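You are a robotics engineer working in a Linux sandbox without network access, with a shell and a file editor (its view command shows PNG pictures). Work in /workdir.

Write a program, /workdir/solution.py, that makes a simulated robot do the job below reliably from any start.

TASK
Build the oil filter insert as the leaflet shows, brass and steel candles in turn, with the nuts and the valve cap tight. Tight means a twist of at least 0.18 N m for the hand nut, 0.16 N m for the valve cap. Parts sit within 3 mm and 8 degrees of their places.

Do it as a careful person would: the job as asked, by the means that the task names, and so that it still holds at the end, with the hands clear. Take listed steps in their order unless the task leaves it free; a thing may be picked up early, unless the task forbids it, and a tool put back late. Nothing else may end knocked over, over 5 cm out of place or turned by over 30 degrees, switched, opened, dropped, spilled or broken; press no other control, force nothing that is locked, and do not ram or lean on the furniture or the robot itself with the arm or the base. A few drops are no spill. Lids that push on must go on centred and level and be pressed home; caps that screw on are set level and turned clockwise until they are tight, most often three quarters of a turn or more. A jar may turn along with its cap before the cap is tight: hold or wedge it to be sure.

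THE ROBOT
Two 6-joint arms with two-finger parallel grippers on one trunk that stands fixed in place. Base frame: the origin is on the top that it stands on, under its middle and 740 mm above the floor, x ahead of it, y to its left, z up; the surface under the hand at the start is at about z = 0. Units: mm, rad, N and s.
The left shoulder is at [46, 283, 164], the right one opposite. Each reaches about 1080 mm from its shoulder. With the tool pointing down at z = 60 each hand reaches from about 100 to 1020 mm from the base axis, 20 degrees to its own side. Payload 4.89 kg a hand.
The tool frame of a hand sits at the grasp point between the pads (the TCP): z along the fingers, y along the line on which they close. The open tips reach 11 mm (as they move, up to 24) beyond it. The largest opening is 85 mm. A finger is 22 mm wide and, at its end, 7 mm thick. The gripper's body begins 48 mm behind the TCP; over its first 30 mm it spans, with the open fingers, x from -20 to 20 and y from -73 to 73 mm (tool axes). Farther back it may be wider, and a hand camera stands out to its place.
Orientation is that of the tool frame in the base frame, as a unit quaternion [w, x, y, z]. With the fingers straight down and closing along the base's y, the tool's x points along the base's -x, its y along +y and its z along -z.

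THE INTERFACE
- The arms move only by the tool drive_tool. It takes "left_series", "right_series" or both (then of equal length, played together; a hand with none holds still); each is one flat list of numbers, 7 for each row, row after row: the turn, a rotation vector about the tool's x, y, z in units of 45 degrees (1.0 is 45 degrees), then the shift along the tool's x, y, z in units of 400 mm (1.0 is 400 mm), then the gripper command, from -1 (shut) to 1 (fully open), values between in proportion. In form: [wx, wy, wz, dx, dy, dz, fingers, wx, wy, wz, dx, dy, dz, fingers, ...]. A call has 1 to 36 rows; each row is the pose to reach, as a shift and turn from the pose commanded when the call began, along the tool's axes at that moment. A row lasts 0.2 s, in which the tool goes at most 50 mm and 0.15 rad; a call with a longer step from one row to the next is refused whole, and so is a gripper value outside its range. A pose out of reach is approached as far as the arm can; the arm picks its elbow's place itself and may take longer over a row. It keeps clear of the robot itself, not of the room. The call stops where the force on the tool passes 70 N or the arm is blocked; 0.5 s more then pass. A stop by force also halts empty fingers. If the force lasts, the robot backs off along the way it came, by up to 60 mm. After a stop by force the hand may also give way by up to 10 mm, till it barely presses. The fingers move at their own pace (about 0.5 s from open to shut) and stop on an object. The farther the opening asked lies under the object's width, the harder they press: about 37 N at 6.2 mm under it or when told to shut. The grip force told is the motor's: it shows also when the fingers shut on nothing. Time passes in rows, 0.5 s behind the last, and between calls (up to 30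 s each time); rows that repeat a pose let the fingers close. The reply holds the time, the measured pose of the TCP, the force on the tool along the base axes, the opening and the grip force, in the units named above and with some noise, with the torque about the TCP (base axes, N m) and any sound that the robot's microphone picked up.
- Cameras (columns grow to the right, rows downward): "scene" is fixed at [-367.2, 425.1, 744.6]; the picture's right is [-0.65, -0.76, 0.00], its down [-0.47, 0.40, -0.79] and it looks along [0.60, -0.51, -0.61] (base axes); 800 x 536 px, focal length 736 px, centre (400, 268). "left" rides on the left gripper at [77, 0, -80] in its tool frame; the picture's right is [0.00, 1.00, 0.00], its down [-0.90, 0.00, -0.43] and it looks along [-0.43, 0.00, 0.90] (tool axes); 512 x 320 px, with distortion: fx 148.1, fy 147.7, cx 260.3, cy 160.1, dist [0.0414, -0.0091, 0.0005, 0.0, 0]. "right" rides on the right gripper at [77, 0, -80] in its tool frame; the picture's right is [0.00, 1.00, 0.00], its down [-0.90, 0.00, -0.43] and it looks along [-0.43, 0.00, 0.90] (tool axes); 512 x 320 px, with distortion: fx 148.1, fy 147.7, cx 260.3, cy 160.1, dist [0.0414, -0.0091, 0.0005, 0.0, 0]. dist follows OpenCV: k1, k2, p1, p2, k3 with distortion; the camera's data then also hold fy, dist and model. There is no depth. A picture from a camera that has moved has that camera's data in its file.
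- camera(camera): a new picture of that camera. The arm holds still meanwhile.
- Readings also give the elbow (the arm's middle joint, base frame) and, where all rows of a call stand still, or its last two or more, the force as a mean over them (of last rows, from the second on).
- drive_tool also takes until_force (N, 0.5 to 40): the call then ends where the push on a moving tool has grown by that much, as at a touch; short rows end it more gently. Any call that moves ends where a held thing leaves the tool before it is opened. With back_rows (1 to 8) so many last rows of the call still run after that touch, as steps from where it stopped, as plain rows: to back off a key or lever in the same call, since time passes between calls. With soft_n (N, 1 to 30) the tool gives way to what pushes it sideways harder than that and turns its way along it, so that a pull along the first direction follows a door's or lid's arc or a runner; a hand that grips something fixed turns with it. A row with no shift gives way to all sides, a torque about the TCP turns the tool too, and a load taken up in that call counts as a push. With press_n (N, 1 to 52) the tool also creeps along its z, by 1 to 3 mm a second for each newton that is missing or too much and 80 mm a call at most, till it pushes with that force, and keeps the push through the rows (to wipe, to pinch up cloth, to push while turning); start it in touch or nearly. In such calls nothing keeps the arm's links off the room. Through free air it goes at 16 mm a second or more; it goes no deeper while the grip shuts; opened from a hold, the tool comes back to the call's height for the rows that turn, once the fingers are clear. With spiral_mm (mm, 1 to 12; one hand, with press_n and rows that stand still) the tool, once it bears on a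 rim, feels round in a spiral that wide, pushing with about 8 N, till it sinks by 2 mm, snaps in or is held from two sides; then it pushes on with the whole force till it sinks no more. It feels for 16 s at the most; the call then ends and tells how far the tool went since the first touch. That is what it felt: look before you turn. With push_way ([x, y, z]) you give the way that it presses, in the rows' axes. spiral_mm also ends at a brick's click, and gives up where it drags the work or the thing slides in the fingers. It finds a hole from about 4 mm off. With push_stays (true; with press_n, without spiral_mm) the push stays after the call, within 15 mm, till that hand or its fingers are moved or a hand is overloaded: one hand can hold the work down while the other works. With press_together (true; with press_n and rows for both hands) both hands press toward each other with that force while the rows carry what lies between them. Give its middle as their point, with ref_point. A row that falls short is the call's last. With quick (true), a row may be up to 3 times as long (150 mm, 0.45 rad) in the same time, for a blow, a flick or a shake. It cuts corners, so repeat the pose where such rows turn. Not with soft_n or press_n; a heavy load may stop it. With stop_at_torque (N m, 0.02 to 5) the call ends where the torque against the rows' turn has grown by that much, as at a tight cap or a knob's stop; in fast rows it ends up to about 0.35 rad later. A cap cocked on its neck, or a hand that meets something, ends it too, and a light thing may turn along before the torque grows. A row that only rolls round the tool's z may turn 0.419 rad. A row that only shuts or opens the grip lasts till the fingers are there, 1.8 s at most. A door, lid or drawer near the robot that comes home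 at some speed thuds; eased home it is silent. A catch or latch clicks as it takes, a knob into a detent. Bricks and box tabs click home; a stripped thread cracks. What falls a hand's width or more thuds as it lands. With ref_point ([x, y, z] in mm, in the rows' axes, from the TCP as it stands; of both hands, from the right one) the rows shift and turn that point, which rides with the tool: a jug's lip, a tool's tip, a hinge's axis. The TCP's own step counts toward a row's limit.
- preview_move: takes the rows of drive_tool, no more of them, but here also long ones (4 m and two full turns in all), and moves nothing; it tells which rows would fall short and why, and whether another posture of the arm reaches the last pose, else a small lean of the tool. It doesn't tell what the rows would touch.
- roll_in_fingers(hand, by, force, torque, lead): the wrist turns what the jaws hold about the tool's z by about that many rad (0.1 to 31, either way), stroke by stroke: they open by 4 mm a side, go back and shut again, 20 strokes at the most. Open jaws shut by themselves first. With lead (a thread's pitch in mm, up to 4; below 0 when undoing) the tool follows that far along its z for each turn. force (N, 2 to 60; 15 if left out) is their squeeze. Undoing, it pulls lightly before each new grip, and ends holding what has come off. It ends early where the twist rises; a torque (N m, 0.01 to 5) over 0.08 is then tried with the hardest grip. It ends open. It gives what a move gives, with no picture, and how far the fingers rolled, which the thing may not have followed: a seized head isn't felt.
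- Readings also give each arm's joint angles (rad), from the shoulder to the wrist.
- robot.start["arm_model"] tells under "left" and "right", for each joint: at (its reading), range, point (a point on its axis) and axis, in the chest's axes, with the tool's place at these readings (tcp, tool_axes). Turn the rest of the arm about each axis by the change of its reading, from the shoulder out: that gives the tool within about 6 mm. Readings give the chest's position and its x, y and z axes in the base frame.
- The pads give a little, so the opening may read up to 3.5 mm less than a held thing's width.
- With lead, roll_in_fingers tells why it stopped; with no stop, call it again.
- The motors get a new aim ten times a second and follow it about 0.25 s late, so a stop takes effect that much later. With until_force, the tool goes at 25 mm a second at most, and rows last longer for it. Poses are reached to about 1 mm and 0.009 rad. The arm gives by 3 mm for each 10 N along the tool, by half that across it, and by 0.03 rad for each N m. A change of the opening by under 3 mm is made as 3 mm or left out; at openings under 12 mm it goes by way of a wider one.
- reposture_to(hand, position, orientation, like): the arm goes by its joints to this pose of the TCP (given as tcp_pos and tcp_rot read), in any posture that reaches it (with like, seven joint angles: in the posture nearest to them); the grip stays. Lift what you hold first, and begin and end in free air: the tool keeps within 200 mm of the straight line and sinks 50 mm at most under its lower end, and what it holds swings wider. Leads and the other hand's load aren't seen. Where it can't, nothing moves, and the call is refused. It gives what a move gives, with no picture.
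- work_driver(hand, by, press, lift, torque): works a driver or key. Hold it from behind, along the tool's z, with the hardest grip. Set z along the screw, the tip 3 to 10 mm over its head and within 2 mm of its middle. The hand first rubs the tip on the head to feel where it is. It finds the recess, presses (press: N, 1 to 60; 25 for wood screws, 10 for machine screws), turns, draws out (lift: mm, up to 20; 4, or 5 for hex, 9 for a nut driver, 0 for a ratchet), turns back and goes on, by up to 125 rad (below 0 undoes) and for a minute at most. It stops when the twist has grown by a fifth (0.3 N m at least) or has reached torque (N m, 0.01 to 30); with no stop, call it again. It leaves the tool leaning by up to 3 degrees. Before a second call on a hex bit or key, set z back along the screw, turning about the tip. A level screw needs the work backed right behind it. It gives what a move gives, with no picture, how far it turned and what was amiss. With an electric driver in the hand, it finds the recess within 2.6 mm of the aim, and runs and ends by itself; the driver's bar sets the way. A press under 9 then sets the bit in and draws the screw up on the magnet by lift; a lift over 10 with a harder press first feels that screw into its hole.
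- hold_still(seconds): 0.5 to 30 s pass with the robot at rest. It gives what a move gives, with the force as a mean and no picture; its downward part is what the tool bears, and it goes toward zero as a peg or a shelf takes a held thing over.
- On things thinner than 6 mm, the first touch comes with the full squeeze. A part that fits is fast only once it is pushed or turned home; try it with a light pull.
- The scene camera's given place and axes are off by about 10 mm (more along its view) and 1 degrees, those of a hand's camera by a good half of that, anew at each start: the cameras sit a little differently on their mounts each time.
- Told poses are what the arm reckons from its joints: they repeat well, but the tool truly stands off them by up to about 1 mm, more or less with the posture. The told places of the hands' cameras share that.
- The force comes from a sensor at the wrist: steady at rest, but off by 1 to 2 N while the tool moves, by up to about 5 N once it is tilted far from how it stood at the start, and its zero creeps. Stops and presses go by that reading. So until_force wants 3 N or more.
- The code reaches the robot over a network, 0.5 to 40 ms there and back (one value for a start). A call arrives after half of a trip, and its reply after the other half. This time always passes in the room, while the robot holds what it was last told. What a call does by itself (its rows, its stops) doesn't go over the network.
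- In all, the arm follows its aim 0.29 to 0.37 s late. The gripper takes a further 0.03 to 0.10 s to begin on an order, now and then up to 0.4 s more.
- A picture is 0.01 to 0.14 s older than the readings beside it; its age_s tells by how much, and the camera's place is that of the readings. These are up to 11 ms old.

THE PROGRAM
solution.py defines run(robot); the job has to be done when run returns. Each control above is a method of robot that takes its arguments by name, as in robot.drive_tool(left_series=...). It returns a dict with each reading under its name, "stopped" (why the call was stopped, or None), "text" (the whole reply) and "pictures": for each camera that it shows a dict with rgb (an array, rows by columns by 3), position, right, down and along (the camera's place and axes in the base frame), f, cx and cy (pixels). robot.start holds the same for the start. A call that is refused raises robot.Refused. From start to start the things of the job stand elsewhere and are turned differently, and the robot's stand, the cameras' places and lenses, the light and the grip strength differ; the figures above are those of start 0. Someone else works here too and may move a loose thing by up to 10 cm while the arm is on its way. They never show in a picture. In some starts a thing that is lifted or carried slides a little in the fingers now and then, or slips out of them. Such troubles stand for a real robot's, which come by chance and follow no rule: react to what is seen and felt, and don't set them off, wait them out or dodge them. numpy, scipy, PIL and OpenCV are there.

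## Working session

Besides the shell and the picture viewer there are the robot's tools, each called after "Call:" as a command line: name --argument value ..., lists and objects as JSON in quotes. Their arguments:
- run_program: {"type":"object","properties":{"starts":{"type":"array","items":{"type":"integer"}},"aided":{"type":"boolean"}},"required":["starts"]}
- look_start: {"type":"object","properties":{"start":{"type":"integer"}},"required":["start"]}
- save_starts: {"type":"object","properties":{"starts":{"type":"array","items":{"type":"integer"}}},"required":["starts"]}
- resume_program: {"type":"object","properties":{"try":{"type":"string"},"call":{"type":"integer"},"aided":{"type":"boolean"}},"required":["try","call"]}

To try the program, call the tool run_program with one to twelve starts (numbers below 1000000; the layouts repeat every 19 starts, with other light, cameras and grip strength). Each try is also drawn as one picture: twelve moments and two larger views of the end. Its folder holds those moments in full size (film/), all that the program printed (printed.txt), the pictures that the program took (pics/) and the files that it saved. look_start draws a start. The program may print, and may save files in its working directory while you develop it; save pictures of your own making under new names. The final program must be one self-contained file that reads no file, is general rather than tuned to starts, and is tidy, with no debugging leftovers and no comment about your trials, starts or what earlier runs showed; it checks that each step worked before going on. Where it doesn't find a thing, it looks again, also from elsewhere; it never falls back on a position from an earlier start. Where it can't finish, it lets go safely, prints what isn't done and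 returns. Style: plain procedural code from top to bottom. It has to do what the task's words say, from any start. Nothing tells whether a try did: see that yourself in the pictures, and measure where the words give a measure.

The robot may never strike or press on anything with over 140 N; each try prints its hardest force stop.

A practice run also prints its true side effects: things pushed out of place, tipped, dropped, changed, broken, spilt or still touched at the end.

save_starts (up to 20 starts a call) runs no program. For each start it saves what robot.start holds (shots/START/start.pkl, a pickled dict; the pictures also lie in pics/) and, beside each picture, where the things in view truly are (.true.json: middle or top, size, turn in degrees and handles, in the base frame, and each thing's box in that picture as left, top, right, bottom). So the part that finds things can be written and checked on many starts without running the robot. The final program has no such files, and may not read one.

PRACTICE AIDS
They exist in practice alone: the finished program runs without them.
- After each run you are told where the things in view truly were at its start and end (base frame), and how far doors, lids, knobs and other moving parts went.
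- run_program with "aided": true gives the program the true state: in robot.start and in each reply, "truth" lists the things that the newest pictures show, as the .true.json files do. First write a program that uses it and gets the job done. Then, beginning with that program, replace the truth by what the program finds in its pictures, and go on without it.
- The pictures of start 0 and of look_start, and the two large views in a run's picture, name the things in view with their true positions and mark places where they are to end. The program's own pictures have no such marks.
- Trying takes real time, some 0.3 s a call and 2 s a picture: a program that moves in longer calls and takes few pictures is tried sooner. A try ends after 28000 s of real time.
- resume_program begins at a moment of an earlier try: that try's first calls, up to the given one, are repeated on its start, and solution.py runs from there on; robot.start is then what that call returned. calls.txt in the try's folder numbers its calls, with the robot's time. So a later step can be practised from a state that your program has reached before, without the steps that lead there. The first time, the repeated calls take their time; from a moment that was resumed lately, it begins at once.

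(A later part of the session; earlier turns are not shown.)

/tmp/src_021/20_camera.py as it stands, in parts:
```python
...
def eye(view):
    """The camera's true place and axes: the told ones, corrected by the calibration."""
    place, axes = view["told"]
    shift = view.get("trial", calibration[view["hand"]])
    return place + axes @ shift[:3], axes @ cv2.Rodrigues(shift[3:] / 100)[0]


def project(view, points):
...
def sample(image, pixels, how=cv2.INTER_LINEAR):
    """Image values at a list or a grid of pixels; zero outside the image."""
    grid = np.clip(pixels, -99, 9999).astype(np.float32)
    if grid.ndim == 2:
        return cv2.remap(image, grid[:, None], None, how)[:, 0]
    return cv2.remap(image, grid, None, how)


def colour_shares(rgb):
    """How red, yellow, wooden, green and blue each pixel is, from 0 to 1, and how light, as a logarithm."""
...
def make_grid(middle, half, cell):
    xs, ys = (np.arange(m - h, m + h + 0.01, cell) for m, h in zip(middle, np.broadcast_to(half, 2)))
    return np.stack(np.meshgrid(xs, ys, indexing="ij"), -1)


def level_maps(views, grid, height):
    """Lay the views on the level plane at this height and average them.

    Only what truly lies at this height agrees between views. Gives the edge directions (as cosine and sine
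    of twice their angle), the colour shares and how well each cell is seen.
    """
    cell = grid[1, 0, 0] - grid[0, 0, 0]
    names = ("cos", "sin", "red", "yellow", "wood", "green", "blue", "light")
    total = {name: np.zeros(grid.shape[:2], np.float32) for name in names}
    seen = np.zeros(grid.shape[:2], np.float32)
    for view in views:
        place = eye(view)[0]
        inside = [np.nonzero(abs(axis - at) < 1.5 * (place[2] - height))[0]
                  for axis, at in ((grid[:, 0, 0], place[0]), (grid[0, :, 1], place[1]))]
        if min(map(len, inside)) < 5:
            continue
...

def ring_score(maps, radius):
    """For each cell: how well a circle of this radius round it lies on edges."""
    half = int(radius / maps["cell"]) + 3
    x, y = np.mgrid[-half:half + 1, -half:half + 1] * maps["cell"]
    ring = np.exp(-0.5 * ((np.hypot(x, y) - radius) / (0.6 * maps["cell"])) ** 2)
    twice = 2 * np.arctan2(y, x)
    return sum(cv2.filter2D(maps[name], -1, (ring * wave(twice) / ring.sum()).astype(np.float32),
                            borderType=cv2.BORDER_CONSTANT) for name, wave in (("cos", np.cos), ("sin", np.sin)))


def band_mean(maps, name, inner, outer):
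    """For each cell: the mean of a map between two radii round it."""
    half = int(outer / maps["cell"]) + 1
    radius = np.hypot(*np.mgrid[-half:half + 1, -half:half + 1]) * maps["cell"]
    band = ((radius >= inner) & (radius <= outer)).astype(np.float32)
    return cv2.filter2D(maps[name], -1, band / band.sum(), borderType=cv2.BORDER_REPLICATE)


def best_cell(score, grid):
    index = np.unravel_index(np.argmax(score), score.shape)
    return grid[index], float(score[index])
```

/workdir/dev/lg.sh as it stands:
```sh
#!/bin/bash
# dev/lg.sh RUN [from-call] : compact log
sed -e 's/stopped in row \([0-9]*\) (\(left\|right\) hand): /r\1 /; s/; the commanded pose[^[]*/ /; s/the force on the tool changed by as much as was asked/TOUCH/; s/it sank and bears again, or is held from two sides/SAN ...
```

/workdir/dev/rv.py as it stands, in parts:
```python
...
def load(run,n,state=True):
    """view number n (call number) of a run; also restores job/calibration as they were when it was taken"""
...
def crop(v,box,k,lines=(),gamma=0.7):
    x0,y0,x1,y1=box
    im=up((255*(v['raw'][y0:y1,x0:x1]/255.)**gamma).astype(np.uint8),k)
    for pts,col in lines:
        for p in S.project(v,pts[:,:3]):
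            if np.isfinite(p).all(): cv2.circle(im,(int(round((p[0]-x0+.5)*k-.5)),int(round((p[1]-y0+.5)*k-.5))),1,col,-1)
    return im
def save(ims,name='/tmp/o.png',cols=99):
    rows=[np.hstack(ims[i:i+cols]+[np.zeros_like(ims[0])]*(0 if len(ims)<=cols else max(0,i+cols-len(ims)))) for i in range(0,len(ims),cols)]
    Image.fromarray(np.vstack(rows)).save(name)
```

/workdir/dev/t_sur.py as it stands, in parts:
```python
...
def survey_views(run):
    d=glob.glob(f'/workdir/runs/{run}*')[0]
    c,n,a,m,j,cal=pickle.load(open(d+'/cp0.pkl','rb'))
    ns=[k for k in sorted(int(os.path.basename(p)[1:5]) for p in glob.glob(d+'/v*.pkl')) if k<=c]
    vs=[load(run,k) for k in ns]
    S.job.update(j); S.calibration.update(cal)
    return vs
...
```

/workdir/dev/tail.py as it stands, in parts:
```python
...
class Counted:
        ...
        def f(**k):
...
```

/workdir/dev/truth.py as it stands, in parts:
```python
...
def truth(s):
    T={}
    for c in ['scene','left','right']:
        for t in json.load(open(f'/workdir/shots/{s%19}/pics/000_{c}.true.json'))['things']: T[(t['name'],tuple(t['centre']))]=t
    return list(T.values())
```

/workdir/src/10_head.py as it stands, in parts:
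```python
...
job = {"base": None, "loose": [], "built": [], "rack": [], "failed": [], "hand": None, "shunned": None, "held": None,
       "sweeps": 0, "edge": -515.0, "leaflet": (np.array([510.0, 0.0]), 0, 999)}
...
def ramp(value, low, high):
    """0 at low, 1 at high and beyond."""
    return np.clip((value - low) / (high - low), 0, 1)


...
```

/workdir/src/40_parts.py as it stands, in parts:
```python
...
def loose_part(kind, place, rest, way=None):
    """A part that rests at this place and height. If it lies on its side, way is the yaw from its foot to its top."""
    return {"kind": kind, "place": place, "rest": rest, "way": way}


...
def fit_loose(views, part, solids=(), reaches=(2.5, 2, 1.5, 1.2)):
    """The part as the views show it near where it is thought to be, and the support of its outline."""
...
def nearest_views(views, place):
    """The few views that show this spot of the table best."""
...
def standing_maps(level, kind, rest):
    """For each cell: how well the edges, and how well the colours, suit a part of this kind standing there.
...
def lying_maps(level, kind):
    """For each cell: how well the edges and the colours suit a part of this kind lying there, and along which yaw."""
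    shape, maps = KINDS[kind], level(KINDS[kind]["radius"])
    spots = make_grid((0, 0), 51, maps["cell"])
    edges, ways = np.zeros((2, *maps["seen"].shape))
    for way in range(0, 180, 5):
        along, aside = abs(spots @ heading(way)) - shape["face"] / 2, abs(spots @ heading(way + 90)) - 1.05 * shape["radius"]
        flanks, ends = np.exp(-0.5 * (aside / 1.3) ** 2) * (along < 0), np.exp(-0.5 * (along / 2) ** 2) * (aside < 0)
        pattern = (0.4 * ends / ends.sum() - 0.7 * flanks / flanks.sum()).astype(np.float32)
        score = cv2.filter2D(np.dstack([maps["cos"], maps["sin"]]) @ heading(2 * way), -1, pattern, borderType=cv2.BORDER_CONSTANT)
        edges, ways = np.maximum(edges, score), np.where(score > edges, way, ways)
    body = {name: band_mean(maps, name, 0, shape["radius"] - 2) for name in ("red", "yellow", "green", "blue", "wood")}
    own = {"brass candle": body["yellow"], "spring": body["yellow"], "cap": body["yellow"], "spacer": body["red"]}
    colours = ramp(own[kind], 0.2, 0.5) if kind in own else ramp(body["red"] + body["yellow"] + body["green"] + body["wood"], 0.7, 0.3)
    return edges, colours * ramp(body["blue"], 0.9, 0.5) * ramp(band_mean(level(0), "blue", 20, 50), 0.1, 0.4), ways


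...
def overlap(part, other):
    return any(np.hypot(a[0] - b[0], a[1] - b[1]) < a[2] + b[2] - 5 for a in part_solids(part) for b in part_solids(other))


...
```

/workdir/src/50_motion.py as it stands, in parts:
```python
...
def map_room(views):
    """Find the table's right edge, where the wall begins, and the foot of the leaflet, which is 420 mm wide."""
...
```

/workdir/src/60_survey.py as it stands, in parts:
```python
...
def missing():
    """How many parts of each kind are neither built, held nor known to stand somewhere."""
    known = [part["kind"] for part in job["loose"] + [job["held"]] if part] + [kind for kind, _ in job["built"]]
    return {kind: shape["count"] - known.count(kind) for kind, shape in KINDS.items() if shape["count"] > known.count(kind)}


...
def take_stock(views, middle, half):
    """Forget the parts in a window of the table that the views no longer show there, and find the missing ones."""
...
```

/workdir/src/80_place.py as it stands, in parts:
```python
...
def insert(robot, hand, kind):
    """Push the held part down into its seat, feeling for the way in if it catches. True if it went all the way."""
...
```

```bash
cd /workdir && W=260 dev/lg.sh 025_start37 240 | grep -v "   roll" | head -150
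```

```text
[240] off [ 304.59 -176.11 130.26]
[241] first [ 304.79 -176.21 110.06] [0.1, -0.2, 0.2]
[242] second [ 304.09 -176.11 21.66] [-0.1, 1.0, 4.8]
[246] seated spacer [ 0.45 -0.11 -0.07] 0.91
[246] filter [-0.1 -0.22 0.91] 0.81
[246] == checkpoint cp9.pkl clock 370.30 real 427
[247] grasp spacer [487.28 112.53] None left [-21.1 0. 0. ] 30.00 score 14.96 refused 0
[249] seen [0.43 0.6 ] None 0.92
[251] seen [-0.25 -0.16] None 0.89
[253] shut 17.80 28.80 [ 0.13 -0. 80.2 ]
[255] place spacer 240 -107 gap 10.10
[256] stop left [ 390.08 -131.25 238.2 -107.12 0.02 -0.11] [485.5 109.1 237.3] r5 the held thing left the tool [-0.1, 0.4, -0.1]
[258] DROPPED
[270] found spacer [486.34 112.76] 0.00 None 0.81
[270] stock: missing {'cap': 1}
[271] grasp spacer [486.34 112.76] None left [-21.12 0. 0. ] 30.00 score 14.10 refused 0
[273] seen [0.44 0.29] None 0.86
[275] seen [-0.16 0.21] None 0.91
[277] shut 17.50 29.00 [ 0.28 0. 80.2 ]
[279] place spacer 240 -117 gap 6.80
[281] held spacer [-0.08 -0.41 -0.06 0.09 0.12 0. ] 0.78 other [-0.11 -0.36 0.13 0.26 0.12 0. ] 0.82
[281] filter [-0.17 -0.28 -0.38] 0.91
[282] off [ 390.06 -131.56 130.66]
[283] first [ 389.96 -131.56 110.76] [0.6, 0.2, -0.1]
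[284] second [ 389.56 -131.56 22.06] [-0.6, 0.9, 6.5]
[288] seated spacer [-0.36 -1.09 -0.07] 0.69
[288] filter [-0.07 0.17 -0.05] 0.85
[288] == checkpoint cp10.pkl clock 432.30 real 479
[290] grasp plate [ 314.24 -440.45] None right [-36.03 0. 0. ] 41.00 score 10.85 refused 0
[292] seen [-0.02 -0.1 ] None 1.00
[294] seen [0.13 0.27] None 0.99
[296] shut 30.10 28.70 [-0.42 -0. 31.1 ]
[298] place plate None -95 gap 17.20
[300] held plate [ 0.46 0.13 1.59 -0.02 -0.15 -2.11] 0.94 other [ 0.46 0.12 1.65 -0.03 -0.19 -2.12] 0.94
[300] filter [ 0.18 -0.08 0.19] 0.75
[302] off [ 334.07 -129.03 131.02]
[303] first [ 334.17 -129.03 110.82] [-0.9, 0.4, -2.2]
[304] second [ 334.67 -128.83 100.82] [-1.2, -0.6, 5.5]
[308] seated plate [0.19 0.54 0.52] 0.92
[308] filter [ 0.1 0.47 -0.06] 0.80
[308] == checkpoint cp11.pkl clock 469.30 real 511
[309] grasp washer [464.85 -69.88] None right [-93.53 -15. 0. ] 34.00 score 6.94 refused 0
[311] seen [-1.19 -0.04] None 0.60
[313] seen [ 1.03 -0.28] None 0.73
[315] shut 22.00 28.60 [-0.39 -0. 22.76]
[319] stop right [ 440.2 -293.78 18.9 -91.97 -14.87 -0.04] [ 440.4 -293.6 26.1] r16 TOUCH [-0.2, 0.0, 1.4]
[319] set down {'kind': 'washer', 'place': array([ 440., -300.]), 'rest': 0.0, 'way': None} [ 440.2 -293.78 21.9 -91.97 -14.87 -0.04] [ 440.17 -299.94 4.24] True
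[323] grasp washer [ 440. -300.] None right [-91.97 0. 0. ] 34.00 score 14.40 refused 0
[325] seen [0.39 0.65] None 0.63
[327] seen [ 0.3 -0.3] None 0.65
[329] shut 22.00 29.00 [-0.02 -0. 24.8 ]
[331] place washer 0 -74 gap 3.90
[333] held washer [-0.02 -0.04 -0.07 -0. -0.01 0. ] 0.77 other [-0.01 -0.04 -0.12 0. 0.07 0. ] 0.77
[333] filter [ 0.57 -0.02 -0.13] 0.80
[334] off [309.48 -79.11 130.67]
[335] first [309.28 -79.11 110.47] [-0.5, -0.1, 0.5]
[336] second [309.08 -79.11 106.27] [-1.0, -0.1, 3.4]
[340] seated washer [ 0.46 -0.25 0.02] 0.81
[340] filter [ 0.04 -0.03 -0.07] 0.78
[340] == checkpoint cp12.pkl clock 522.70 real 575
[341] grasp washer [ 464.74 -179.97] None right [-85.75 15. 0. ] 34.00 score 6.74 refused 0
[343] seen [-1.03 0.07] None 0.68
[345] seen [ 0.76 -0.15] None 0.65
[347] shut 22.00 28.80 [-0.31 -0. 22.6 ]
[351] stop right [ 439.81 -305.57 18.9 -91.97 15.04 0. ] [ 439.9 -305.7 26.1] r16 TOUCH [-1.0, -0.2, 1.1]
[351] set down {'kind': 'washer', 'place': array([ 440., -300.]), 'rest': 0.0, 'way': None} [ 439.81 -305.57 21.9 -91.97 15.04 0. ] [ 440.01 -300.14 4.2 ] True
[355] grasp washer [ 440. -300.] None right [-21.97 0. 0. ] 34.00 score 14.40 refused 0
[357] seen [ 1.23 -0.67] None 0.72
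[359] seen [0.4 0.45] None 0.79
[361] shut 21.70 28.90 [-0. 0. 25.]
[363] place washer 120 42 gap 4.10
[364] EXTRA {'heard': 'thud'}
[364] stop right [ 304.7 -176.02 183. 42.3 -0.2 -0.16] [ 305.3 -176.3 182.9] r14 the held thing left the tool [-0.1, 0.0, -0.4]
[366] seated washer [-0.78 -0.86 -0.04] 0.47
[366] DROPPED
[378] stock: missing {'washer': 1, 'cap': 1}
[379] grasp washer [ 464.99 -124.8 ] None right [-109.3 -25. 0. ] 34.00 score -0.24 refused 0
[381] seen [-0.35 -0.12] None 0.61
[383] seen [-0.07 -0.75] None 0.75
[385] shut 21.70 29.00 [-0.3 0. 22.99]
[389] stop right [ 445.36 -291.55 17.7 -121.97 -25.05 0.18] [ 445.5 -291.5 26.5] r15 TOUCH [0.1, 0.6, 1.5]
[389] set down {'kind': 'washer', 'place': array([ 440., -300.]), 'rest': 0.0, 'way': None} [ 445.36 -291.55 20.7 -121.97 -25.05 0.18] [ 440.17 -299.95 5.79] True
[393] grasp washer [ 440. -300.] None right [-111.97 0. 0. ] 34.00 score 14.20 refused 0
[395] seen [-0.12 0.4 ] None 0.92
[397] seen [0.64 0.14] None 0.61
[399] shut 22.00 28.70 [ 0.79 0. 24.4 ]
[401] place washer 120 42 gap 3.50
[403] held washer [-0.01 0.12 0.08 -0. 0.04 0. ] 0.79 other [-0.03 0.15 0.06 -0.03 0.46 0. ] 0.79
[403] filter [-0.59 0.21 0.13] 0.91
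[404] off [ 304.07 -175.89 131.12]
[405] first [ 304.07 -175.89 110.82] [-0.1, 0.3, 0.2]
[406] second [ 304.07 -175.89 106.62] [-0.3, -0.5, 2.8]
[410] seated washer [ 0.37 0.32 -0.03] 0.79
[410] filter [0.02 0.07 0.11] 0.86
[410] == checkpoint cp13.pkl clock 635.30 real 700
[453] GONE {'kind': 'nut', 'place': array([488.82, 66.55]), 'rest': 0.0, 'way': None} [488.71 64.35] 0.04
[453] found nut [436.14 59.07] 0.00 None 0.87
[453] found washer [ 150.68 -422.27] 0.00 None 0.59
[453] stock: missing {'cap': 1}
[455] preview: right hand would fall short: row 7, 8 (row 7: the arm would meet the robot's body; short by 96.0 mm and 0.0 rad; no clear posture reaches the last pose from here)
[456] preview: right hand would fall short: row 7, 8 (row 7: the arm would meet the robot's body; short by 104.0 mm and 0.0 rad; no clear posture reaches the last pose from here)
[457] preview: right hand would fall short: row 6, 7, 8 (row 6: the arm would meet the robot's body; short by 53.0 mm and 0.192 rad; no clear posture reaches the last pose from here)
[458] preview: right hand would fall short: row 7, 8 (row 7: the arm would meet the robot's body; short by 99.0 mm and 0.0 rad; no clear posture reaches the last pose from here)
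[459] preview: right hand would fall short: row 10, 11 (row 10: the arm would meet the robot's body; short by 104.0 mm and 0.017 rad; no clear posture reaches the last pose from here)
[460] preview: right hand would fall short: row 11, 12, 13 (row 11: the arm would meet the robot's body; short by 18.0 mm and 0.227 rad; no clear posture reaches the last pose from here)
[462] preview: left hand would fall short: row 10, 11 (row 10: the arm would meet the other arm; short by 72.0 mm and 0.0 rad; no clear posture reaches the last pose from here)
[463] preview: left hand would fall short: row 10, 11 (row 10: the arm would meet the other arm; short by 65.0 mm and 0.0 rad; no clear posture reaches the last pose from here)
[464] preview: left hand would fall short: row 9, 10 (row 9: the arm would meet the other arm; short by 61.0 mm and 0.0 rad; no clear posture reaches the last pose from here)
[465] preview: left hand would fall short: row 10, 11 (row 10: the arm would meet the other arm; short by 72.0 mm and 0.0 rad; no clear posture reaches the last pose from here)
[465] NO GRASP washer
[508] found washer [ 150.78 -421.62] 0.00 None 0.73
[508] stock: missing {'cap': 1}
[509] preview: right hand would fall short: row 3, 4 (row 3: the arm would meet the robot's body; short by 90.0 mm and 0.0 rad; no clear posture reaches the last pose from here)
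[510] preview: right hand would fall short: row 3, 4 (row 3: the arm would meet the robot's body; short by 100.0 mm and 0.0 rad; no clear posture reaches the last pose from here)
[511] preview: right hand would fall short: row 4, 5 (row 4: the arm would meet the robot's body; short by 100.0 mm and 0.0 rad; no clear posture reaches the last pose from here)
[512] preview: right hand would fall short: row 2, 3, 4, 5 (row 2: the arm would meet the robot's body; short by 22.0 mm and 0.087 rad; no clear posture reaches the last pose from here)
[513] preview: right hand would fall short: row 3, 4, 5 (row 3: the arm would meet the robot's body; short by 7.0 mm and 0.035 rad; no clear posture reaches the last pose from here)
[514] preview: right hand would fall short: row 7, 8 (row 7: the arm would meet the robot's body; short by 104.0 mm and 0.017 rad; no clear posture reaches the last pose from here)
[515] preview: right hand would fall short: row 7, 8, 9 (row 7: the arm would meet the robot's body; short by 26.0 mm and 0.384 rad; no clear posture reaches the last pose from here)
[517] preview: left hand would fall short: row 10, 11 (row 10: the arm would meet the other arm; short by 78.0 mm and 0.0 rad; no clear posture reaches the last pose from here)
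[518] preview: left hand would fall short: row 10, 11 (row 10: the arm would meet the other arm; short by 71.0 mm and 0.0 rad; no clear posture reaches the last pose from here)
[519] preview: left hand would fall short: row 9, 10 (row 9: the arm would meet the other arm; short by 71.0 mm and 0.0 rad; no clear posture reaches the last pose from here)
[520] preview: left hand would fall short: row 10, 11 (row 10: the arm would meet the other arm; short by 81.0 mm and 0.0 rad; no clear posture reaches the last pose from here)
[520] NO GRASP washer
[563] found washer [ 150.64 -422.06] 0.00 None 0.66
[563] stock: missing {'cap': 1}
[564] preview: right hand would fall short: row 4, 5 (row 4: the arm would meet the robot's body; short by 92.0 mm and 0.0 rad; no clear posture reaches the last pose from here)
[565] preview: right hand would fall short: row 4, 5 (row 4: the arm would meet the robot's body; short by 101.0 mm and 0.0 rad; no clear posture reaches the last pose from here)
[566] preview: right hand would fall short: row 5, 6 (row 5: the arm would meet the robot's body; short by 102.0 mm and 0.0 rad; no clear posture reaches the last pose from here)
[567] preview: right hand would fall short: row 3, 4, 5, 6 (row 3: the arm would meet the robot's body; short by 30.0 mm and 0.122 rad; no clear posture reaches the last pose from here)
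[568] preview: right hand would fall short: row 4, 5, 6 (row 4: the arm would meet the robot's body; short by 9.0 mm and 0.052 rad; no clear posture reaches the last pose from here)
[569] preview: right hand would fall short: row 8, 9 (row 8: the arm would meet the robot's body; short by 104.0 mm and 0.035 rad; no clear posture reaches the last pose from here)
[570] preview: right hand would fall short: row 8, 9, 10 (row 8: the arm would meet the robot's body; short by 29.0 mm and 0.436 rad; no clear posture reaches the last pose from here)
[572] preview: left hand would fall short: row 10, 11 (row 10: the arm would meet the other arm; short by 78.0 mm and 0.0 rad; no clear posture reaches the last pose from here)
[573] preview: left hand would fall short: row 10, 11 (row 10: the arm would meet the other arm; short by 71.0 mm and 0.0 rad; no clear posture reaches the last pose from here)
[574] preview: left hand would fall short: row 9, 10 (row 9: the arm would meet the other arm; short by 71.0 mm and 0.0 rad; no clear posture reaches the last pose from here)
[575] preview: left hand would fall short: row 10, 11 (row 10: the arm would meet the other arm; short by 81.0 mm and 0.0 rad; no clear posture reaches the last pose from here)
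[575] NO GRASP washer
[618] found washer [ 150.42 -422.02] 0.00 None 0.53
[618] stock: missing {'cap': 1}
[619] preview: right hand would fall short: row 4, 5 (row 4: the arm would meet the robot's body; short by 92.0 mm and 0.0 rad; no clear posture reaches the last pose from here)
[620] preview: right hand would fall short: row 4, 5 (row 4: the arm would meet the robot's body; short by 100.0 mm and 0.0 rad; no clear posture reaches the last pose from here)
[621] preview: right hand would fall short: row 5, 6 (row 5: the arm would meet the robot's body; short by 102.0 mm and 0.0 rad; no clear posture reaches the last pose from here)
[622] preview: right hand would fall short: row 3, 4, 5, 6 (row 3: the arm would meet the robot's body; short by 29.0 mm and 0.122 rad; no clear posture reaches the last pose from here)
[623] preview: right hand would fall short: row 4, 5, 6 (row 4: the arm would meet the robot's body; short by 8.0 mm and 0.035 rad; no clear posture reaches the last pose from here)
[624] preview: right hand would fall short: row 8, 9 (row 8: the arm would meet the robot's body; short by 104.0 mm and 0.017 rad; no clear posture reaches the last pose from here)
[625] preview: right hand would fall short: row 8, 9, 10 (row 8: the arm would meet the robot's body; short by 29.0 mm and 0.419 rad; no clear posture reaches the last pose from here)
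[627] preview: left hand would fall short: row 10, 11 (row 10: the arm would meet the other arm; short by 75.0 mm and 0.0 rad; no clear posture reaches the last pose from here)
[628] preview: left hand would fall short: row 10, 11 (row 10: the arm would meet the other arm; short by 66.0 mm and 0.0 rad; no clear posture reaches the last pose from here)
[629] preview: left hand would fall short: row 9, 10 (row 9: the arm would meet the other arm; short by 67.0 mm and 0.0 rad; no clear posture reaches the last pose from here; it does with the tool turned by [-0.349, -0.105, 0.367] rad about the 
```

View /workdir/runs/025_start32/film/11_1405s.png

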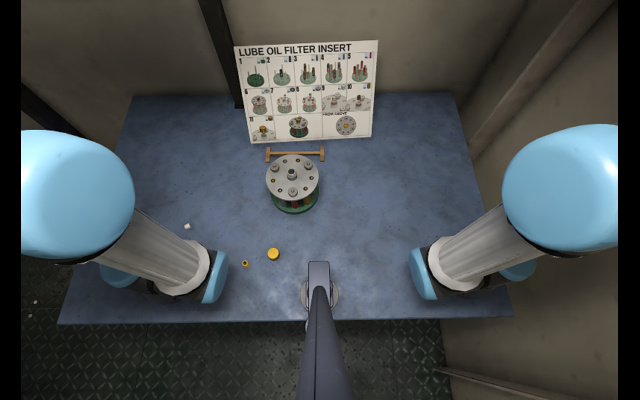

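```bash
cd /workdir && python3 - <<'E'
import json,glob,numpy as np
for s in range(19):
    t=json.load(open(glob.glob(f'shots/{s}/**/*scene*.true.json',recursive=True)[0]))
    if s==0: print(type(t), (t[0] if isinstance(t,list) else list(t.items())[0]))
E
cat dev/truth.py | head -40
```

```text
<class 'dict'> ('time_s', 0.0)
import json
def truth(s):
    T={}
    for c in ['scene','left','right']:
        for t in json.load(open(f'/workdir/shots/{s%19}/pics/000_{c}.true.json'))['things']: T[(t['name'],tuple(t['centre']))]=t
    return list(T.values())
```

```bash
cd /workdir && W=250 dev/lg.sh 025_start32 7250 | tail -12; tail -12 runs/025_start32/calls.txt; python3 - <<'E'
import sys; sys.path.insert(0,'dev')
from truth import truth
import numpy as np
rows=[]
for s in range(19):
    T=truth(s)
    for t in T:
        c=np.array(t['centre'])
        for h,sh in (('L',(60,420)),('R',(60,-420))):
            d=np.hypot(*(c[:2]-sh))
            if d<260: rows.append((round(d),s,h,t['name'],c.round().tolist()))
        if c[0]<170 and abs(c[1])<200: rows.append((999,s,'mast',t['name'],c.round().tolist()))
for r in sorted(rows): print(r)
E
```

```text
[7250] preview: right hand would fall short: row 1 (row 1: the arm would meet the robot's body; short by 149.0 mm and 0.0 rad; another posture of the arm reaches the last pose)
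[7251] preview: right hand would fall short: row 1 (row 1: the arm would meet the robot's body; short by 149.0 mm and 0.0 rad; another posture of the arm reaches the last pose)
[7252] preview: right hand would fall short: row 1, 2 (row 1: the arm would meet the robot's body; short by 149.0 mm and 0.0 rad; another posture of the arm reaches the last pose)
[7253] preview: right hand would fall short: row 1 (row 1: the arm would meet the robot's body; short by 149.0 mm and 0.0 rad; another posture of the arm reaches the last pose)
[7254] preview: right hand would fall short: row 1 (row 1: the arm would meet the robot's body; short by 149.0 mm and 0.0 rad; no clear posture reaches the last pose from here; it does with the tool turned by [0.105, 0.157, 0.192] rad about the b
[7255] preview: right hand would fall short: row 1 (row 1: the arm would meet the robot's body; short by 149.0 mm and 0.0 rad; another posture of the arm reaches the last pose)
[7256] preview: right hand would fall short: row 1 (row 1: the arm would meet the robot's body; short by 149.0 mm and 0.0 rad; another posture of the arm reaches the last pose)
[7257] preview: right hand would fall short: row 1 (row 1: the arm would meet the robot's body; short by 149.0 mm and 0.0 rad; another posture of the arm reaches the last pose)
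[7257] NO SPOT
[7261] end clock 1404.50 real 3368
[7261] == checkpoint cpend.pkl clock 1404.50 real 3368
7250 1394.2 s preview_move
7251 1394.2 s preview_move
7252 1394.3 s preview_move
7253 1394.4 s preview_move
7254 1394.4 s preview_move
7255 1394.5 s preview_move
7256 1394.5 s preview_move
7257 1394.6 s preview_move
7258 1395.7 s drive_tool
7259 1397.2 s drive_tool
7260 1398.7 s drive_tool
7261 1404.5 s drive_tool
(104, 13, 'L', 'valve poppet', [162.0, 401.0, 8.0])
(183, 5, 'L', 'hand nut', [239.0, 383.0, 7.0])
(183, 12, 'R', 'filter top plate', [242.0, -441.0, 17.0])
(190, 14, 'R', 'filter top plate', [241.0, -479.0, 17.0])
(192, 7, 'R', 'filter top plate', [207.0, -296.0, 17.0])
(194, 9, 'R', 'filter top plate', [187.0, -273.0, 17.0])
(197, 5, 'R', 'magnet core', [115.0, -231.0, 35.0])
(197, 6, 'R', 'filter top plate', [256.0, -399.0, 17.0])
(198, 0, 'R', 'filter top plate', [256.0, -448.0, 17.0])
(198, 10, 'R', 'filter top plate', [244.0, -493.0, 17.0])
(199, 14, 'R', 'magnet core', [166.0, -251.0, 35.0])
(201, 8, 'R', 'filter top plate', [261.0, -429.0, 17.0])
(204, 17, 'R', 'steel filter candle', [186.0, -260.0, 50.0])
(212, 2, 'R', 'filter top plate', [191.0, -253.0, 17.0])
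(220, 1, 'R', 'steel filter candle', [168.0, -228.0, 50.0])
(223, 18, 'R', 'steel filter candle', [252.0, -306.0, 50.0])
(227, 15, 'R', 'filter top plate', [287.0, -433.0, 17.0])
(230, 3, 'R', 'steel filter candle', [238.0, -274.0, 50.0])
(231, 1, 'R', 'filter top plate', [287.0, -375.0, 17.0])
(231, 12, 'R', 'steel filter candle', [240.0, -275.0, 50.0])
(237, 6, 'R', 'steel filter candle', [144.0, -198.0, 50.0])
(241, 8, 'R', 'steel filter candle', [240.0, -259.0, 50.0])
(243, 3, 'R', 'filter top plate', [303.0, -435.0, 17.0])
(243, 13, 'R', 'filter top plate', [194.0, -217.0, 17.0])
(245, 10, 'R', 'steel filter candle', [236.0, -249.0, 50.0])
(245, 16, 'R', 'filter top plate', [298.0, -361.0, 17.0])
(252, 13, 'L', 'brass filter candle', [222.0, 227.0, 50.0])
(252, 17, 'R', 'steel filter candle', [264.0, -272.0, 50.0])
(254, 16, 'R', 'steel filter candle', [165.0, -189.0, 50.0])
(255, 18, 'R', 'filter top plate', [314.0, -440.0, 17.0])
(259, 0, 'R', 'steel filter candle', [244.0, -238.0, 50.0])
(999, 2, 'mast', 'brass filter candle', [168.0, 73.0, 50.0])
(999, 2, 'mast', 'valve poppet', [83.0, 108.0, 8.0])
(999, 3, 'mast', 'brass filter candle', [121.0, -124.0, 50.0])
(999, 6, 'mast', 'brass filter candle', [139.0, -122.0, 50.0])
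(999, 6, 'mast', 'steel filter candle', [144.0, -198.0, 50.0])
(999, 12, 'mast', 'brass filter candle', [144.0, -33.0, 50.0])
(999, 13, 'mast', 'steel filter candle', [144.0, -5.0, 50.0])
(999, 16, 'mast', 'steel filter candle', [165.0, -189.0, 50.0])
(999, 17, 'mast', 'brass filter candle', [153.0, -78.0, 50.0])
```

```bash
cd /workdir && cat dev/rv.py dev/t_sur.py; python3 - <<'E'
import sys; sys.path.insert(0,'dev')
from truth import truth
for s in (18,10,13):
    print(s,[(t['name'][:14],[round(x) for x in t['centre']]) for t in truth(s)])
E
W=200 dev/lg.sh 025_start37 0 76; cat runs/025_start37/printed.txt | tail -5
```

```text
import sys,pickle,glob,re,os; sys.path.insert(0,'/workdir')
import numpy as np, cv2, solution as S
from PIL import Image
np.set_printoptions(precision=2,suppress=True,linewidth=170)
up=lambda a,k:cv2.resize(np.ascontiguousarray(a),None,fx=k,fy=k,interpolation=cv2.INTER_CUBIC)
LAST={}
def load(run,n,state=True):
    """view number n (call number) of a run; also restores job/calibration as they were when it was taken"""
    d=glob.glob(f'/workdir/runs/{run}*')[0]
    v,c,job,cal=pickle.load(open(f'{d}/v{n:04d}.pkl','rb'))
    if 'raw' not in v:
        ns=sorted(int(os.path.basename(p)[1:5]) for p in glob.glob(d+'/v*.pkl'))
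        ps=[p for p in sorted(glob.glob(d+'/pics/*.png')) if not os.path.basename(p).startswith('000_')]
        v['raw']=np.array(Image.open(ps[ns.index(n)]).convert('RGB'))
    rgb=v['raw'].astype(np.float32)
    if state: S.job.update(job); S.calibration.update(cal)
    for p in S.job['loose']: p.setdefault('rest',S.KINDS[p['kind']]['rest']); p.setdefault('way',None)
    if LAST.get('run')!=run:
        LAST['run']=run
        for h in S.SIDE: S.camera_casts[h].clear()
        for p in sorted(glob.glob(d+'/v*.pkl'))[:19]:
            w=pickle.load(open(p,'rb'))[0]
            if 'raw' in w: S.mask_gripper(w,(320,512)); S.develop(w,w['raw'].astype(np.float32))
    S.mask_gripper(v,(320,512)); S.develop(v,rgb)
    return v
def crop(v,box,k,lines=(),gamma=0.7):
    x0,y0,x1,y1=box
    im=up((255*(v['raw'][y0:y1,x0:x1]/255.)**gamma).astype(np.uint8),k)
    for pts,col in lines:
        for p in S.project(v,pts[:,:3]):
            if np.isfinite(p).all(): cv2.circle(im,(int(round((p[0]-x0+.5)*k-.5)),int(round((p[1]-y0+.5)*k-.5))),1,col,-1)
    return im
def save(ims,name='/tmp/o.png',cols=99):
    rows=[np.hstack(ims[i:i+cols]+[np.zeros_like(ims[0])]*(0 if len(ims)<=cols else max(0,i+cols-len(ims)))) for i in range(0,len(ims),cols)]
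    Image.fromarray(np.vstack(rows)).save(name)
import sys; sys.path.insert(0,'/workdir/dev')
from rv import *
def survey_views(run):
    d=glob.glob(f'/workdir/runs/{run}*')[0]
    c,n,a,m,j,cal=pickle.load(open(d+'/cp0.pkl','rb'))
    ns=[k for k in sorted(int(os.path.basename(p)[1:5]) for p in glob.glob(d+'/v*.pkl')) if k<=c]
    vs=[load(run,k) for k in ns]
    S.job.update(j); S.calibration.update(cal)
    return vs
if __name__=='__main__':
    vs=survey_views(sys.argv[1])
    print(S.calibration, [v['lens'] for v in vs[::12]])
    for kind,p in (('brass candle',(140,8)),('spacer',(293,102)),('washer',(466,-72)),('poppet',(150,-38)),('brass candle',(342,67))):
        for sel in ('left','right','both'):
            views=[v for v in vs if sel in (v['hand'],'both')]
            grid=S.make_grid(p,40,1.5); e,c=S.kind_maps(views,grid,kind,{})
            pl,val=S.best_cell(e*c,grid); pe,ve=S.best_cell(e,grid)
            near=sorted(views,key=lambda v:np.linalg.norm(S.eye(v)[0][:2]-pl))[:7]
            pp,sup=S.fit_standing(near,kind,pl,(),(2,1.5,1.2))
            print(kind,sel,pl,'val %.2f'%val,'edge',pe,'%.2f'%ve,'fit',pp,'%.2f'%sup)
18 [('filter base', [334, -129, 63]), ('magnet core', [463, -265, 35]), ('brass filter c', [215, -113, 50]), ('steel filter c', [252, -306, 50]), ('brass filter c', [261, -3, 50]), ('steel filter c', [313, -287, 50]), ('brass filter c', [359, 35, 50]), ('steel filter c', [415, -288, 50]), ('spacer tube', [297, 82, 39]), ('thick washer', [465, -70, 16]), ('spacer tube', [487, 113, 39]), ('thick washer', [465, -125, 16]), ('spacer tube', [322, 241, 39]), ('thick washer', [465, -180, 16]), ('filter top pla', [314, -440, 17]), ('valve poppet', [572, 102, 8])]
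10 [('filter base', [180, -121, 63]), ('magnet core', [323, -69, 35]), ('brass filter c', [271, 53, 50]), ('steel filter c', [236, -249, 50]), ('brass filter c', [404, -96, 50]), ('steel filter c', [309, -224, 50]), ('brass filter c', [313, 73, 50]), ('steel filter c', [356, -240, 50]), ('spacer tube', [342, -3, 39]), ('thick washer', [469, -68, 16]), ('spacer tube', [437, 124, 39]), ('thick washer', [469, -123, 16]), ('spacer tube', [376, 244, 39]), ('thick washer', [470, -178, 16]), ('filter top pla', [244, -493, 17]), ('valve poppet', [241, 136, 8])]
13 [('filter base', [320, 73, 63]), ('magnet core', [468, -126, 35]), ('brass filter c', [222, 227, 50]), ('steel filter c', [144, -5, 50]), ('brass filter c', [352, 246, 50]), ('steel filter c', [290, -63, 50]), ('brass filter c', [401, 215, 50]), ('steel filter c', [404, -86, 50]), ('spacer tube', [340, 190, 39]), ('thick washer', [465, 130, 16]), ('spacer tube', [458, 362, 39]), ('thick washer', [465, 75, 16]), ('spacer tube', [557, 365, 39]), ('thick washer', [465, 20, 16]), ('filter top pla', [194, -217, 17]), ('valve poppet', [162, 401, 8])]
[38] calibrated left [ 334.24 -129.03 117.43] 0.86 [-3.3 1.38 0.48 -0.51 0.02 0.79]
[75] calibrated right [ 334.1 -128.91 117.34] 0.90 [ 3.12 -3.22 -12.25 -0.32 0.16 -0.32]
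[75] room -720.00 (array([ 528., -212.]), 0, 212)
[75] found plate [ 314.24 -440.45] 0.00 None 0.92
[75] found poppet [571.61 102.44] 0.00 None 0.88
[75] found nut [ 110.26 -141.51] 0.00 None 0.88
[75] found nut [488.82 66.55] 0.00 None 0.83
[75] found spacer [487.28 112.53] 0.00 None 0.76
[75] found spacer [321.24 240.8 ] 0.00 None 0.76
[75] found brass candle [260.52 -2.64] 0.00 None 0.75
[75] found spring [251.07 297.08] 0.00 None 0.75
[75] found spacer [296.27 82.59] 0.00 None 0.74
[75] found brass candle [ 215.16 -113.24] 0.00 None 0.73
[75] found brass candle [358.77 34.93] 0.00 None 0.72
[75] found nut [377.47 89.47] 0.00 None 0.72
[75] found magnet [ 463.48 -264.59] 0.00 None 0.70
[75] found steel candle [ 251.47 -305.79] 0.00 None 0.70
[75] found steel candle [ 312.9 -287.71] 0.00 None 0.69
[75] found steel candle [ 415.08 -287.69] 0.00 None 0.65
[75] found washer [464.85 -69.88] 14.00 None 0.60
[75] found washer [ 464.74 -179.97] 14.00 None 0.60
[75] found washer [ 464.99 -124.8 ] 14.00 None 0.59
[75] stock: missing {'cap': 1}
[75] == checkpoint cp0.pkl clock 91.30 real 208
[76] grasp magnet [ 463.48 -264.59] None right [23.15 0. 0. ] 38.00 score 14.11 refused 0
Not done: a washer could not be fitted. Not in place: washer, nut, nut, nut, poppet, spring, cap.
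```

View /workdir/runs/025_start37/film/11_1156s.png

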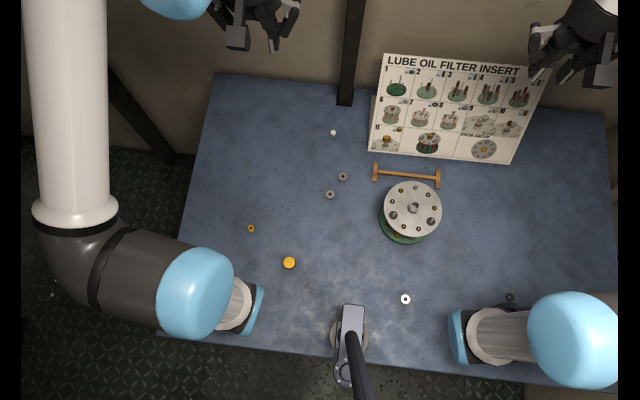

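```bash
cd /workdir && cat > /tmp/t1.py <<'E'
import sys; sys.path.insert(0,'/workdir/dev')
from t_sur import *
from functools import lru_cache
vs=survey_views('025_start37')
grid=S.make_grid((170,170),70,1.5)
level=lru_cache(5)(lambda h:S.level_maps(vs,grid,h))
e,c=S.standing_maps(level,'cap',0.0)
print('best edge',S.best_cell(e,grid),'best col',S.best_cell(c,grid),'best',S.best_cell(e*c,grid))
p=S.best_cell(e,grid)[0]
i=np.unravel_index(np.argmax(e),e.shape)
print('col there',c[i],{k:S.band_mean(level(24.0),k,0,15)[i] for k in ('red','yellow','green','blue','light')},'blue ring',S.band_mean(level(0),'blue',22.8,36.8)[i])
part,sup=S.fit_loose(S.nearest_views(vs,p),S.loose_part('cap',p,0.0),(),(2,1.5,1.2))
print(part,sup)
ims=[]
for v in S.nearest_views(vs,p):
    q=S.project(v,np.r_[p,12][None])[0].astype(int); x0=np.clip(q[0]-30,0,452); y0=np.clip(q[1]-30,0,260)
    print(v['hand'],S.eye(v)[0],q, v['raw'][q[1],q[0]], v['rgb'][q[1],q[0]])
    ims.append(crop(v,(x0,y0,x0+60,y0+60),4,gamma=1))
save(ims)
E
python3 /tmp/t1.py
```

```text
best edge (array([169. , 176.5]), 0.8963149189949036) best col (array([169. , 176.5]), 0.1721859872341156) best (array([169. , 176.5]), 0.15433287620544434)
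col there 0.17218599 {'red': np.float32(0.0), 'yellow': np.float32(0.37577266), 'green': np.float32(3.0939646e-06), 'blue': np.float32(5.92119e-17), 'light': np.float32(0.7753994)} blue ring 0.7236962
{'kind': 'cap', 'place': array([168.51, 177.63]), 'rest': 0.0, 'way': None} 0.7665343915343913
left [183.62 193.77 295.62] [250  97] [254 255 183] [254 255 222]
left [220.16 181.04 295.01] [268  51] [255 255 255] [255 255 255]
right [274.53 -92.17 305.08] [359 176] [127  96  39] [122  95  40]
right [ 260.07 -161.04  254.85] [470 138] [85 63 12] [94 74 22]
left [418.28  16.23 325.31] [83 44] [166 117  39] [165 128  48]
```

View /tmp/o.png

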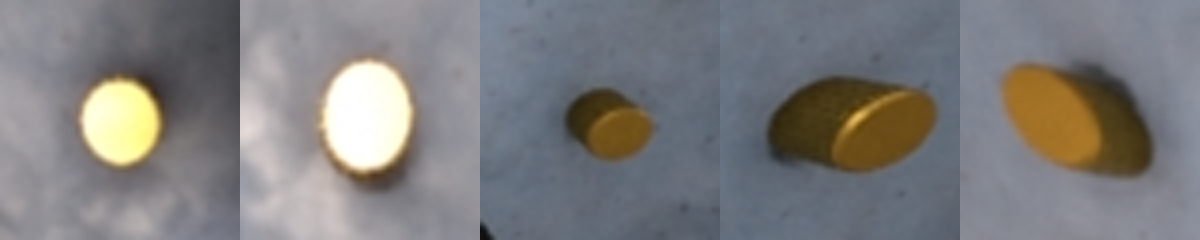

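```bash
cd /workdir && nproc && free -g | head -2 && for d in runs/0[12]*; do [ -f $d/cp0.pkl ] && python3 - <<E
import pickle,glob
v=pickle.load(open(sorted(glob.glob("$d/v*.pkl"))[0],'rb'))[0]
print("$d",'raw' in v, end='; ')
E
done; echo; du -sh runs
```

```text
2
               total        used        free      shared  buff/cache   available
Mem:               3           0           3           0           0           3
runs/012_start0 True; runs/014_start0 True; runs/019_start19 True; runs/019_start20 True; runs/019_start21 True; runs/019_start22 True; runs/019_start23 True; runs/019_start24 True; runs/021_start20 True; runs/021_start25 True; runs/021_start26 True; runs/021_start27 True; runs/021_start28 True; runs/021_start29 True; runs/021_start30 True; runs/021_start31 True; runs/021_start32 True; runs/025_start20 True; runs/025_start23 True; runs/025_start27 True; runs/025_start32 True; runs/025_start33 True; runs/025_start34 True; runs/025_start35 True; runs/025_start36 True; runs/025_start37 True; 
3.3G	runs
```

```bash
cd /workdir && cp -r src /tmp/src_025 && cat > dev/t_all.py <<'E'
"""python3 dev/t_all.py RUN... : redo the survey's detection offline and compare with the run's own result"""
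import sys; sys.path.insert(0,'/workdir/dev')
from t_sur import *
cv2.setNumThreads(1)
for run in sys.argv[1:]:
    vs=survey_views(run)
    old=list(S.job['loose']); S.job['loose']=[]; S.job['rack']=[]
    for p in old: p.setdefault('way',None)
    S.job['edge']=-515.0; S.log=lambda *a:None
    S.map_room(vs)
    rec=[]; _sight=S.sight
    def sight(*a):
        for p,s in _sight(*a):
            rec.append((p,s)); yield p,s
    S.sight=sight
    S.take_stock(vs,*S.TABLE); S.sight=_sight
    new=S.job['loose']
    sc={id(p):s for p,s in rec}
    diff=[(p['kind'],p['place'].round(),p['way']) for p in new if not any(o['kind']==p['kind'] and np.linalg.norm(o['place']-p['place'])<4 and p['way'] is None for o in old)]
    low=sorted((round(float(sc[id(p)]),2),p['kind']) for p in new)[:3]
    # best false sighting: not at a found part of that kind
    false=sorted(((round(float(s),2),p['kind'],'lying' if p['way'] is not None else '', 'on '+','.join(o['kind'] for o in new if S.overlap(p,o))) for p,s in rec if not any(o['kind']==p['kind'] and np.linalg.norm(o['place']-p['place'])<6 and p['way'] is None for o in new)),reverse=True)
    print(run,'missing',S.missing(),'new',diff,'low',low,'cap %.2f'%max([sc[id(p)] for p in new if p['kind']=='cap']+[0]),'false',false[:1],[f for f in false if f[3]=='on '][:1],flush=True)
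E
python3 - <<'E'
import re
p='/workdir/src/20_camera.py'; s=open(p).read()
old=s[s.index("    names = (\"cos\", \"sin\", \"red\""):s.index("def ring_score")]
new='''    names = ("cos", "sin", "light", "red", "yellow", "wood", "green", "blue")
    total = {name: np.zeros((2, *grid.shape[:2]), np.float32) for name in names}
    for view in views:
        place = eye(view)[0]
        inside = [np.nonzero(abs(axis - at) < 1.5 * (place[2] - height))[0]
                  for axis, at in ((grid[:, 0, 0], place[0]), (grid[0, :, 1], place[1]))]
        if min(map(len, inside)) < 5:
            continue
        window = tuple(slice(index[0], index[-1] + 1) for index in inside)
        points = np.dstack([grid[window], np.full(grid[window].shape[:2], height)]).astype(np.float32)
        pixels = project(view, points)
        distance = np.linalg.norm(points - place, axis=2)
        weight = (sample(view["free"], pixels) > 0.99) * (200 / distance) ** 2 * ((place[2] - height) / distance) ** 2
        tone, rgb = sample(view["tone"], pixels, cv2.INTER_CUBIC), sample(view["rgb"], pixels)
        dx, dy = cv2.Scharr(tone, -1, 0, 1) / 32, cv2.Scharr(tone, -1, 1, 0) / 32
        xx, yy, xy = (dx * dx).sum(2), (dy * dy).sum(2), (dx * dy).sum(2)
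        scale = xx + yy + (7 * cell * view["lens"][0] / distance) ** 2
        # Glare bleaches a colour, so it hardly counts for the colour shares.
        unbleached = 0.05 + 0.95 * ramp(rgb[..., 1], 254, 235)
        for name, value in {"cos": (xx - yy) / scale, "sin": 2 * xy / scale, **colour_shares(rgb)}.items():
            share = weight if name in names[:3] else weight * unbleached
            total[name][0][window] += value * share
            total[name][1][window] += share
    return {"cell": cell, **{name: value / (seen + 0.01) for name, (value, seen) in total.items()}}


'''
s=s.replace(old,new).replace('''Gives the edge directions (as cosine and sine
    of twice their angle), the colour shares and how well each cell is seen.''','''Gives the edge directions (as cosine and sine
    of twice their angle), the lightness and the colour shares.''')
open(p,'w').write(s)
p='/workdir/src/40_parts.py'; s=open(p).read()
s=s.replace('maps["seen"].shape','maps["cos"].shape'); open(p,'w').write(s)
E
grep -n '"seen"' src/*.py; ./build.sh dev/tail.py; cd /tmp && (time python3 /workdir/dev/t_all.py 025_start37 025_start20 025_start23 025_start27 025_start32 025_start33 > /tmp/a1.txt 2>&1 &) ; python3 /workdir/dev/t_all.py 025_start34 025_start35 025_start36 021_start25 021_start26 021_start28 > /tmp/a2.txt 2>&1; sleep 15; cat /tmp/a1.txt /tmp/a2.txt
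```

```text
025_start37 missing {'cap': 1} new [] low [(0.59, 'washer'), (0.6, 'washer'), (0.6, 'washer')] cap 0.00 false [(0.36, 'spring', 'lying', 'on spring')] [(0.34, 'plate', '', 'on ')]
025_start20 missing {} new [] low [(0.54, 'washer'), (0.59, 'washer'), (0.61, 'washer')] cap 0.86 false [(0.36, 'cap', 'lying', 'on cap')] [(0.33, 'washer', '', 'on ')]
025_start23 missing {} new [] low [(0.54, 'washer'), (0.55, 'spring'), (0.56, 'washer')] cap 0.84 false [(0.35, 'plate', '', 'on ')] [(0.35, 'plate', '', 'on ')]
025_start27 missing {} new [] low [(0.56, 'washer'), (0.56, 'washer'), (0.59, 'steel candle')] cap 0.72 false [(0.37, 'washer', '', 'on nut')] [(0.35, 'plate', '', 'on ')]
025_start32 missing {} new [] low [(0.5, 'steel candle'), (0.57, 'washer'), (0.57, 'washer')] cap 0.87 false [(0.4, 'cap', 'lying', 'on cap')] [(0.32, 'plate', '', 'on ')]
025_start33 missing {} new [] low [(0.5, 'washer'), (0.53, 'steel candle'), (0.53, 'washer')] cap 0.76 false [(0.42, 'washer', '', 'on nut')] [(0.34, 'washer', '', 'on ')]
025_start34 missing {} new [] low [(0.57, 'washer'), (0.58, 'washer'), (0.61, 'washer')] cap 0.80 false [(0.36, 'washer', '', 'on nut')] [(0.35, 'plate', '', 'on ')]
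025_start35 missing {} new [] low [(0.57, 'steel candle'), (0.57, 'washer'), (0.59, 'washer')] cap 0.81 false [(0.36, 'washer', '', 'on nut')] [(0.34, 'plate', '', 'on ')]
025_start36 missing {} new [] low [(0.51, 'washer'), (0.53, 'washer'), (0.59, 'washer')] cap 0.77 false [(0.38, 'washer', '', 'on nut')] [(0.33, 'plate', '', 'on ')]
021_start25 missing {} new [] low [(0.53, 'washer'), (0.54, 'washer'), (0.56, 'washer')] cap 0.86 false [(0.32, 'magnet', '', 'on steel candle')] [(0.31, 'washer', '', 'on ')]
021_start26 missing {} new [] low [(0.44, 'cap'), (0.65, 'washer'), (0.66, 'washer')] cap 0.44 false [(0.36, 'washer', '', 'on nut')] [(0.35, 'plate', '', 'on ')]
021_start28 missing {} new [] low [(0.53, 'washer'), (0.54, 'washer'), (0.56, 'washer')] cap 0.63 false [(0.34, 'spring', 'lying', 'on spring')] [(0.31, 'plate', '', 'on ')]
real	3m21.498s
user	3m9.231s
sys	0m0.941s
```

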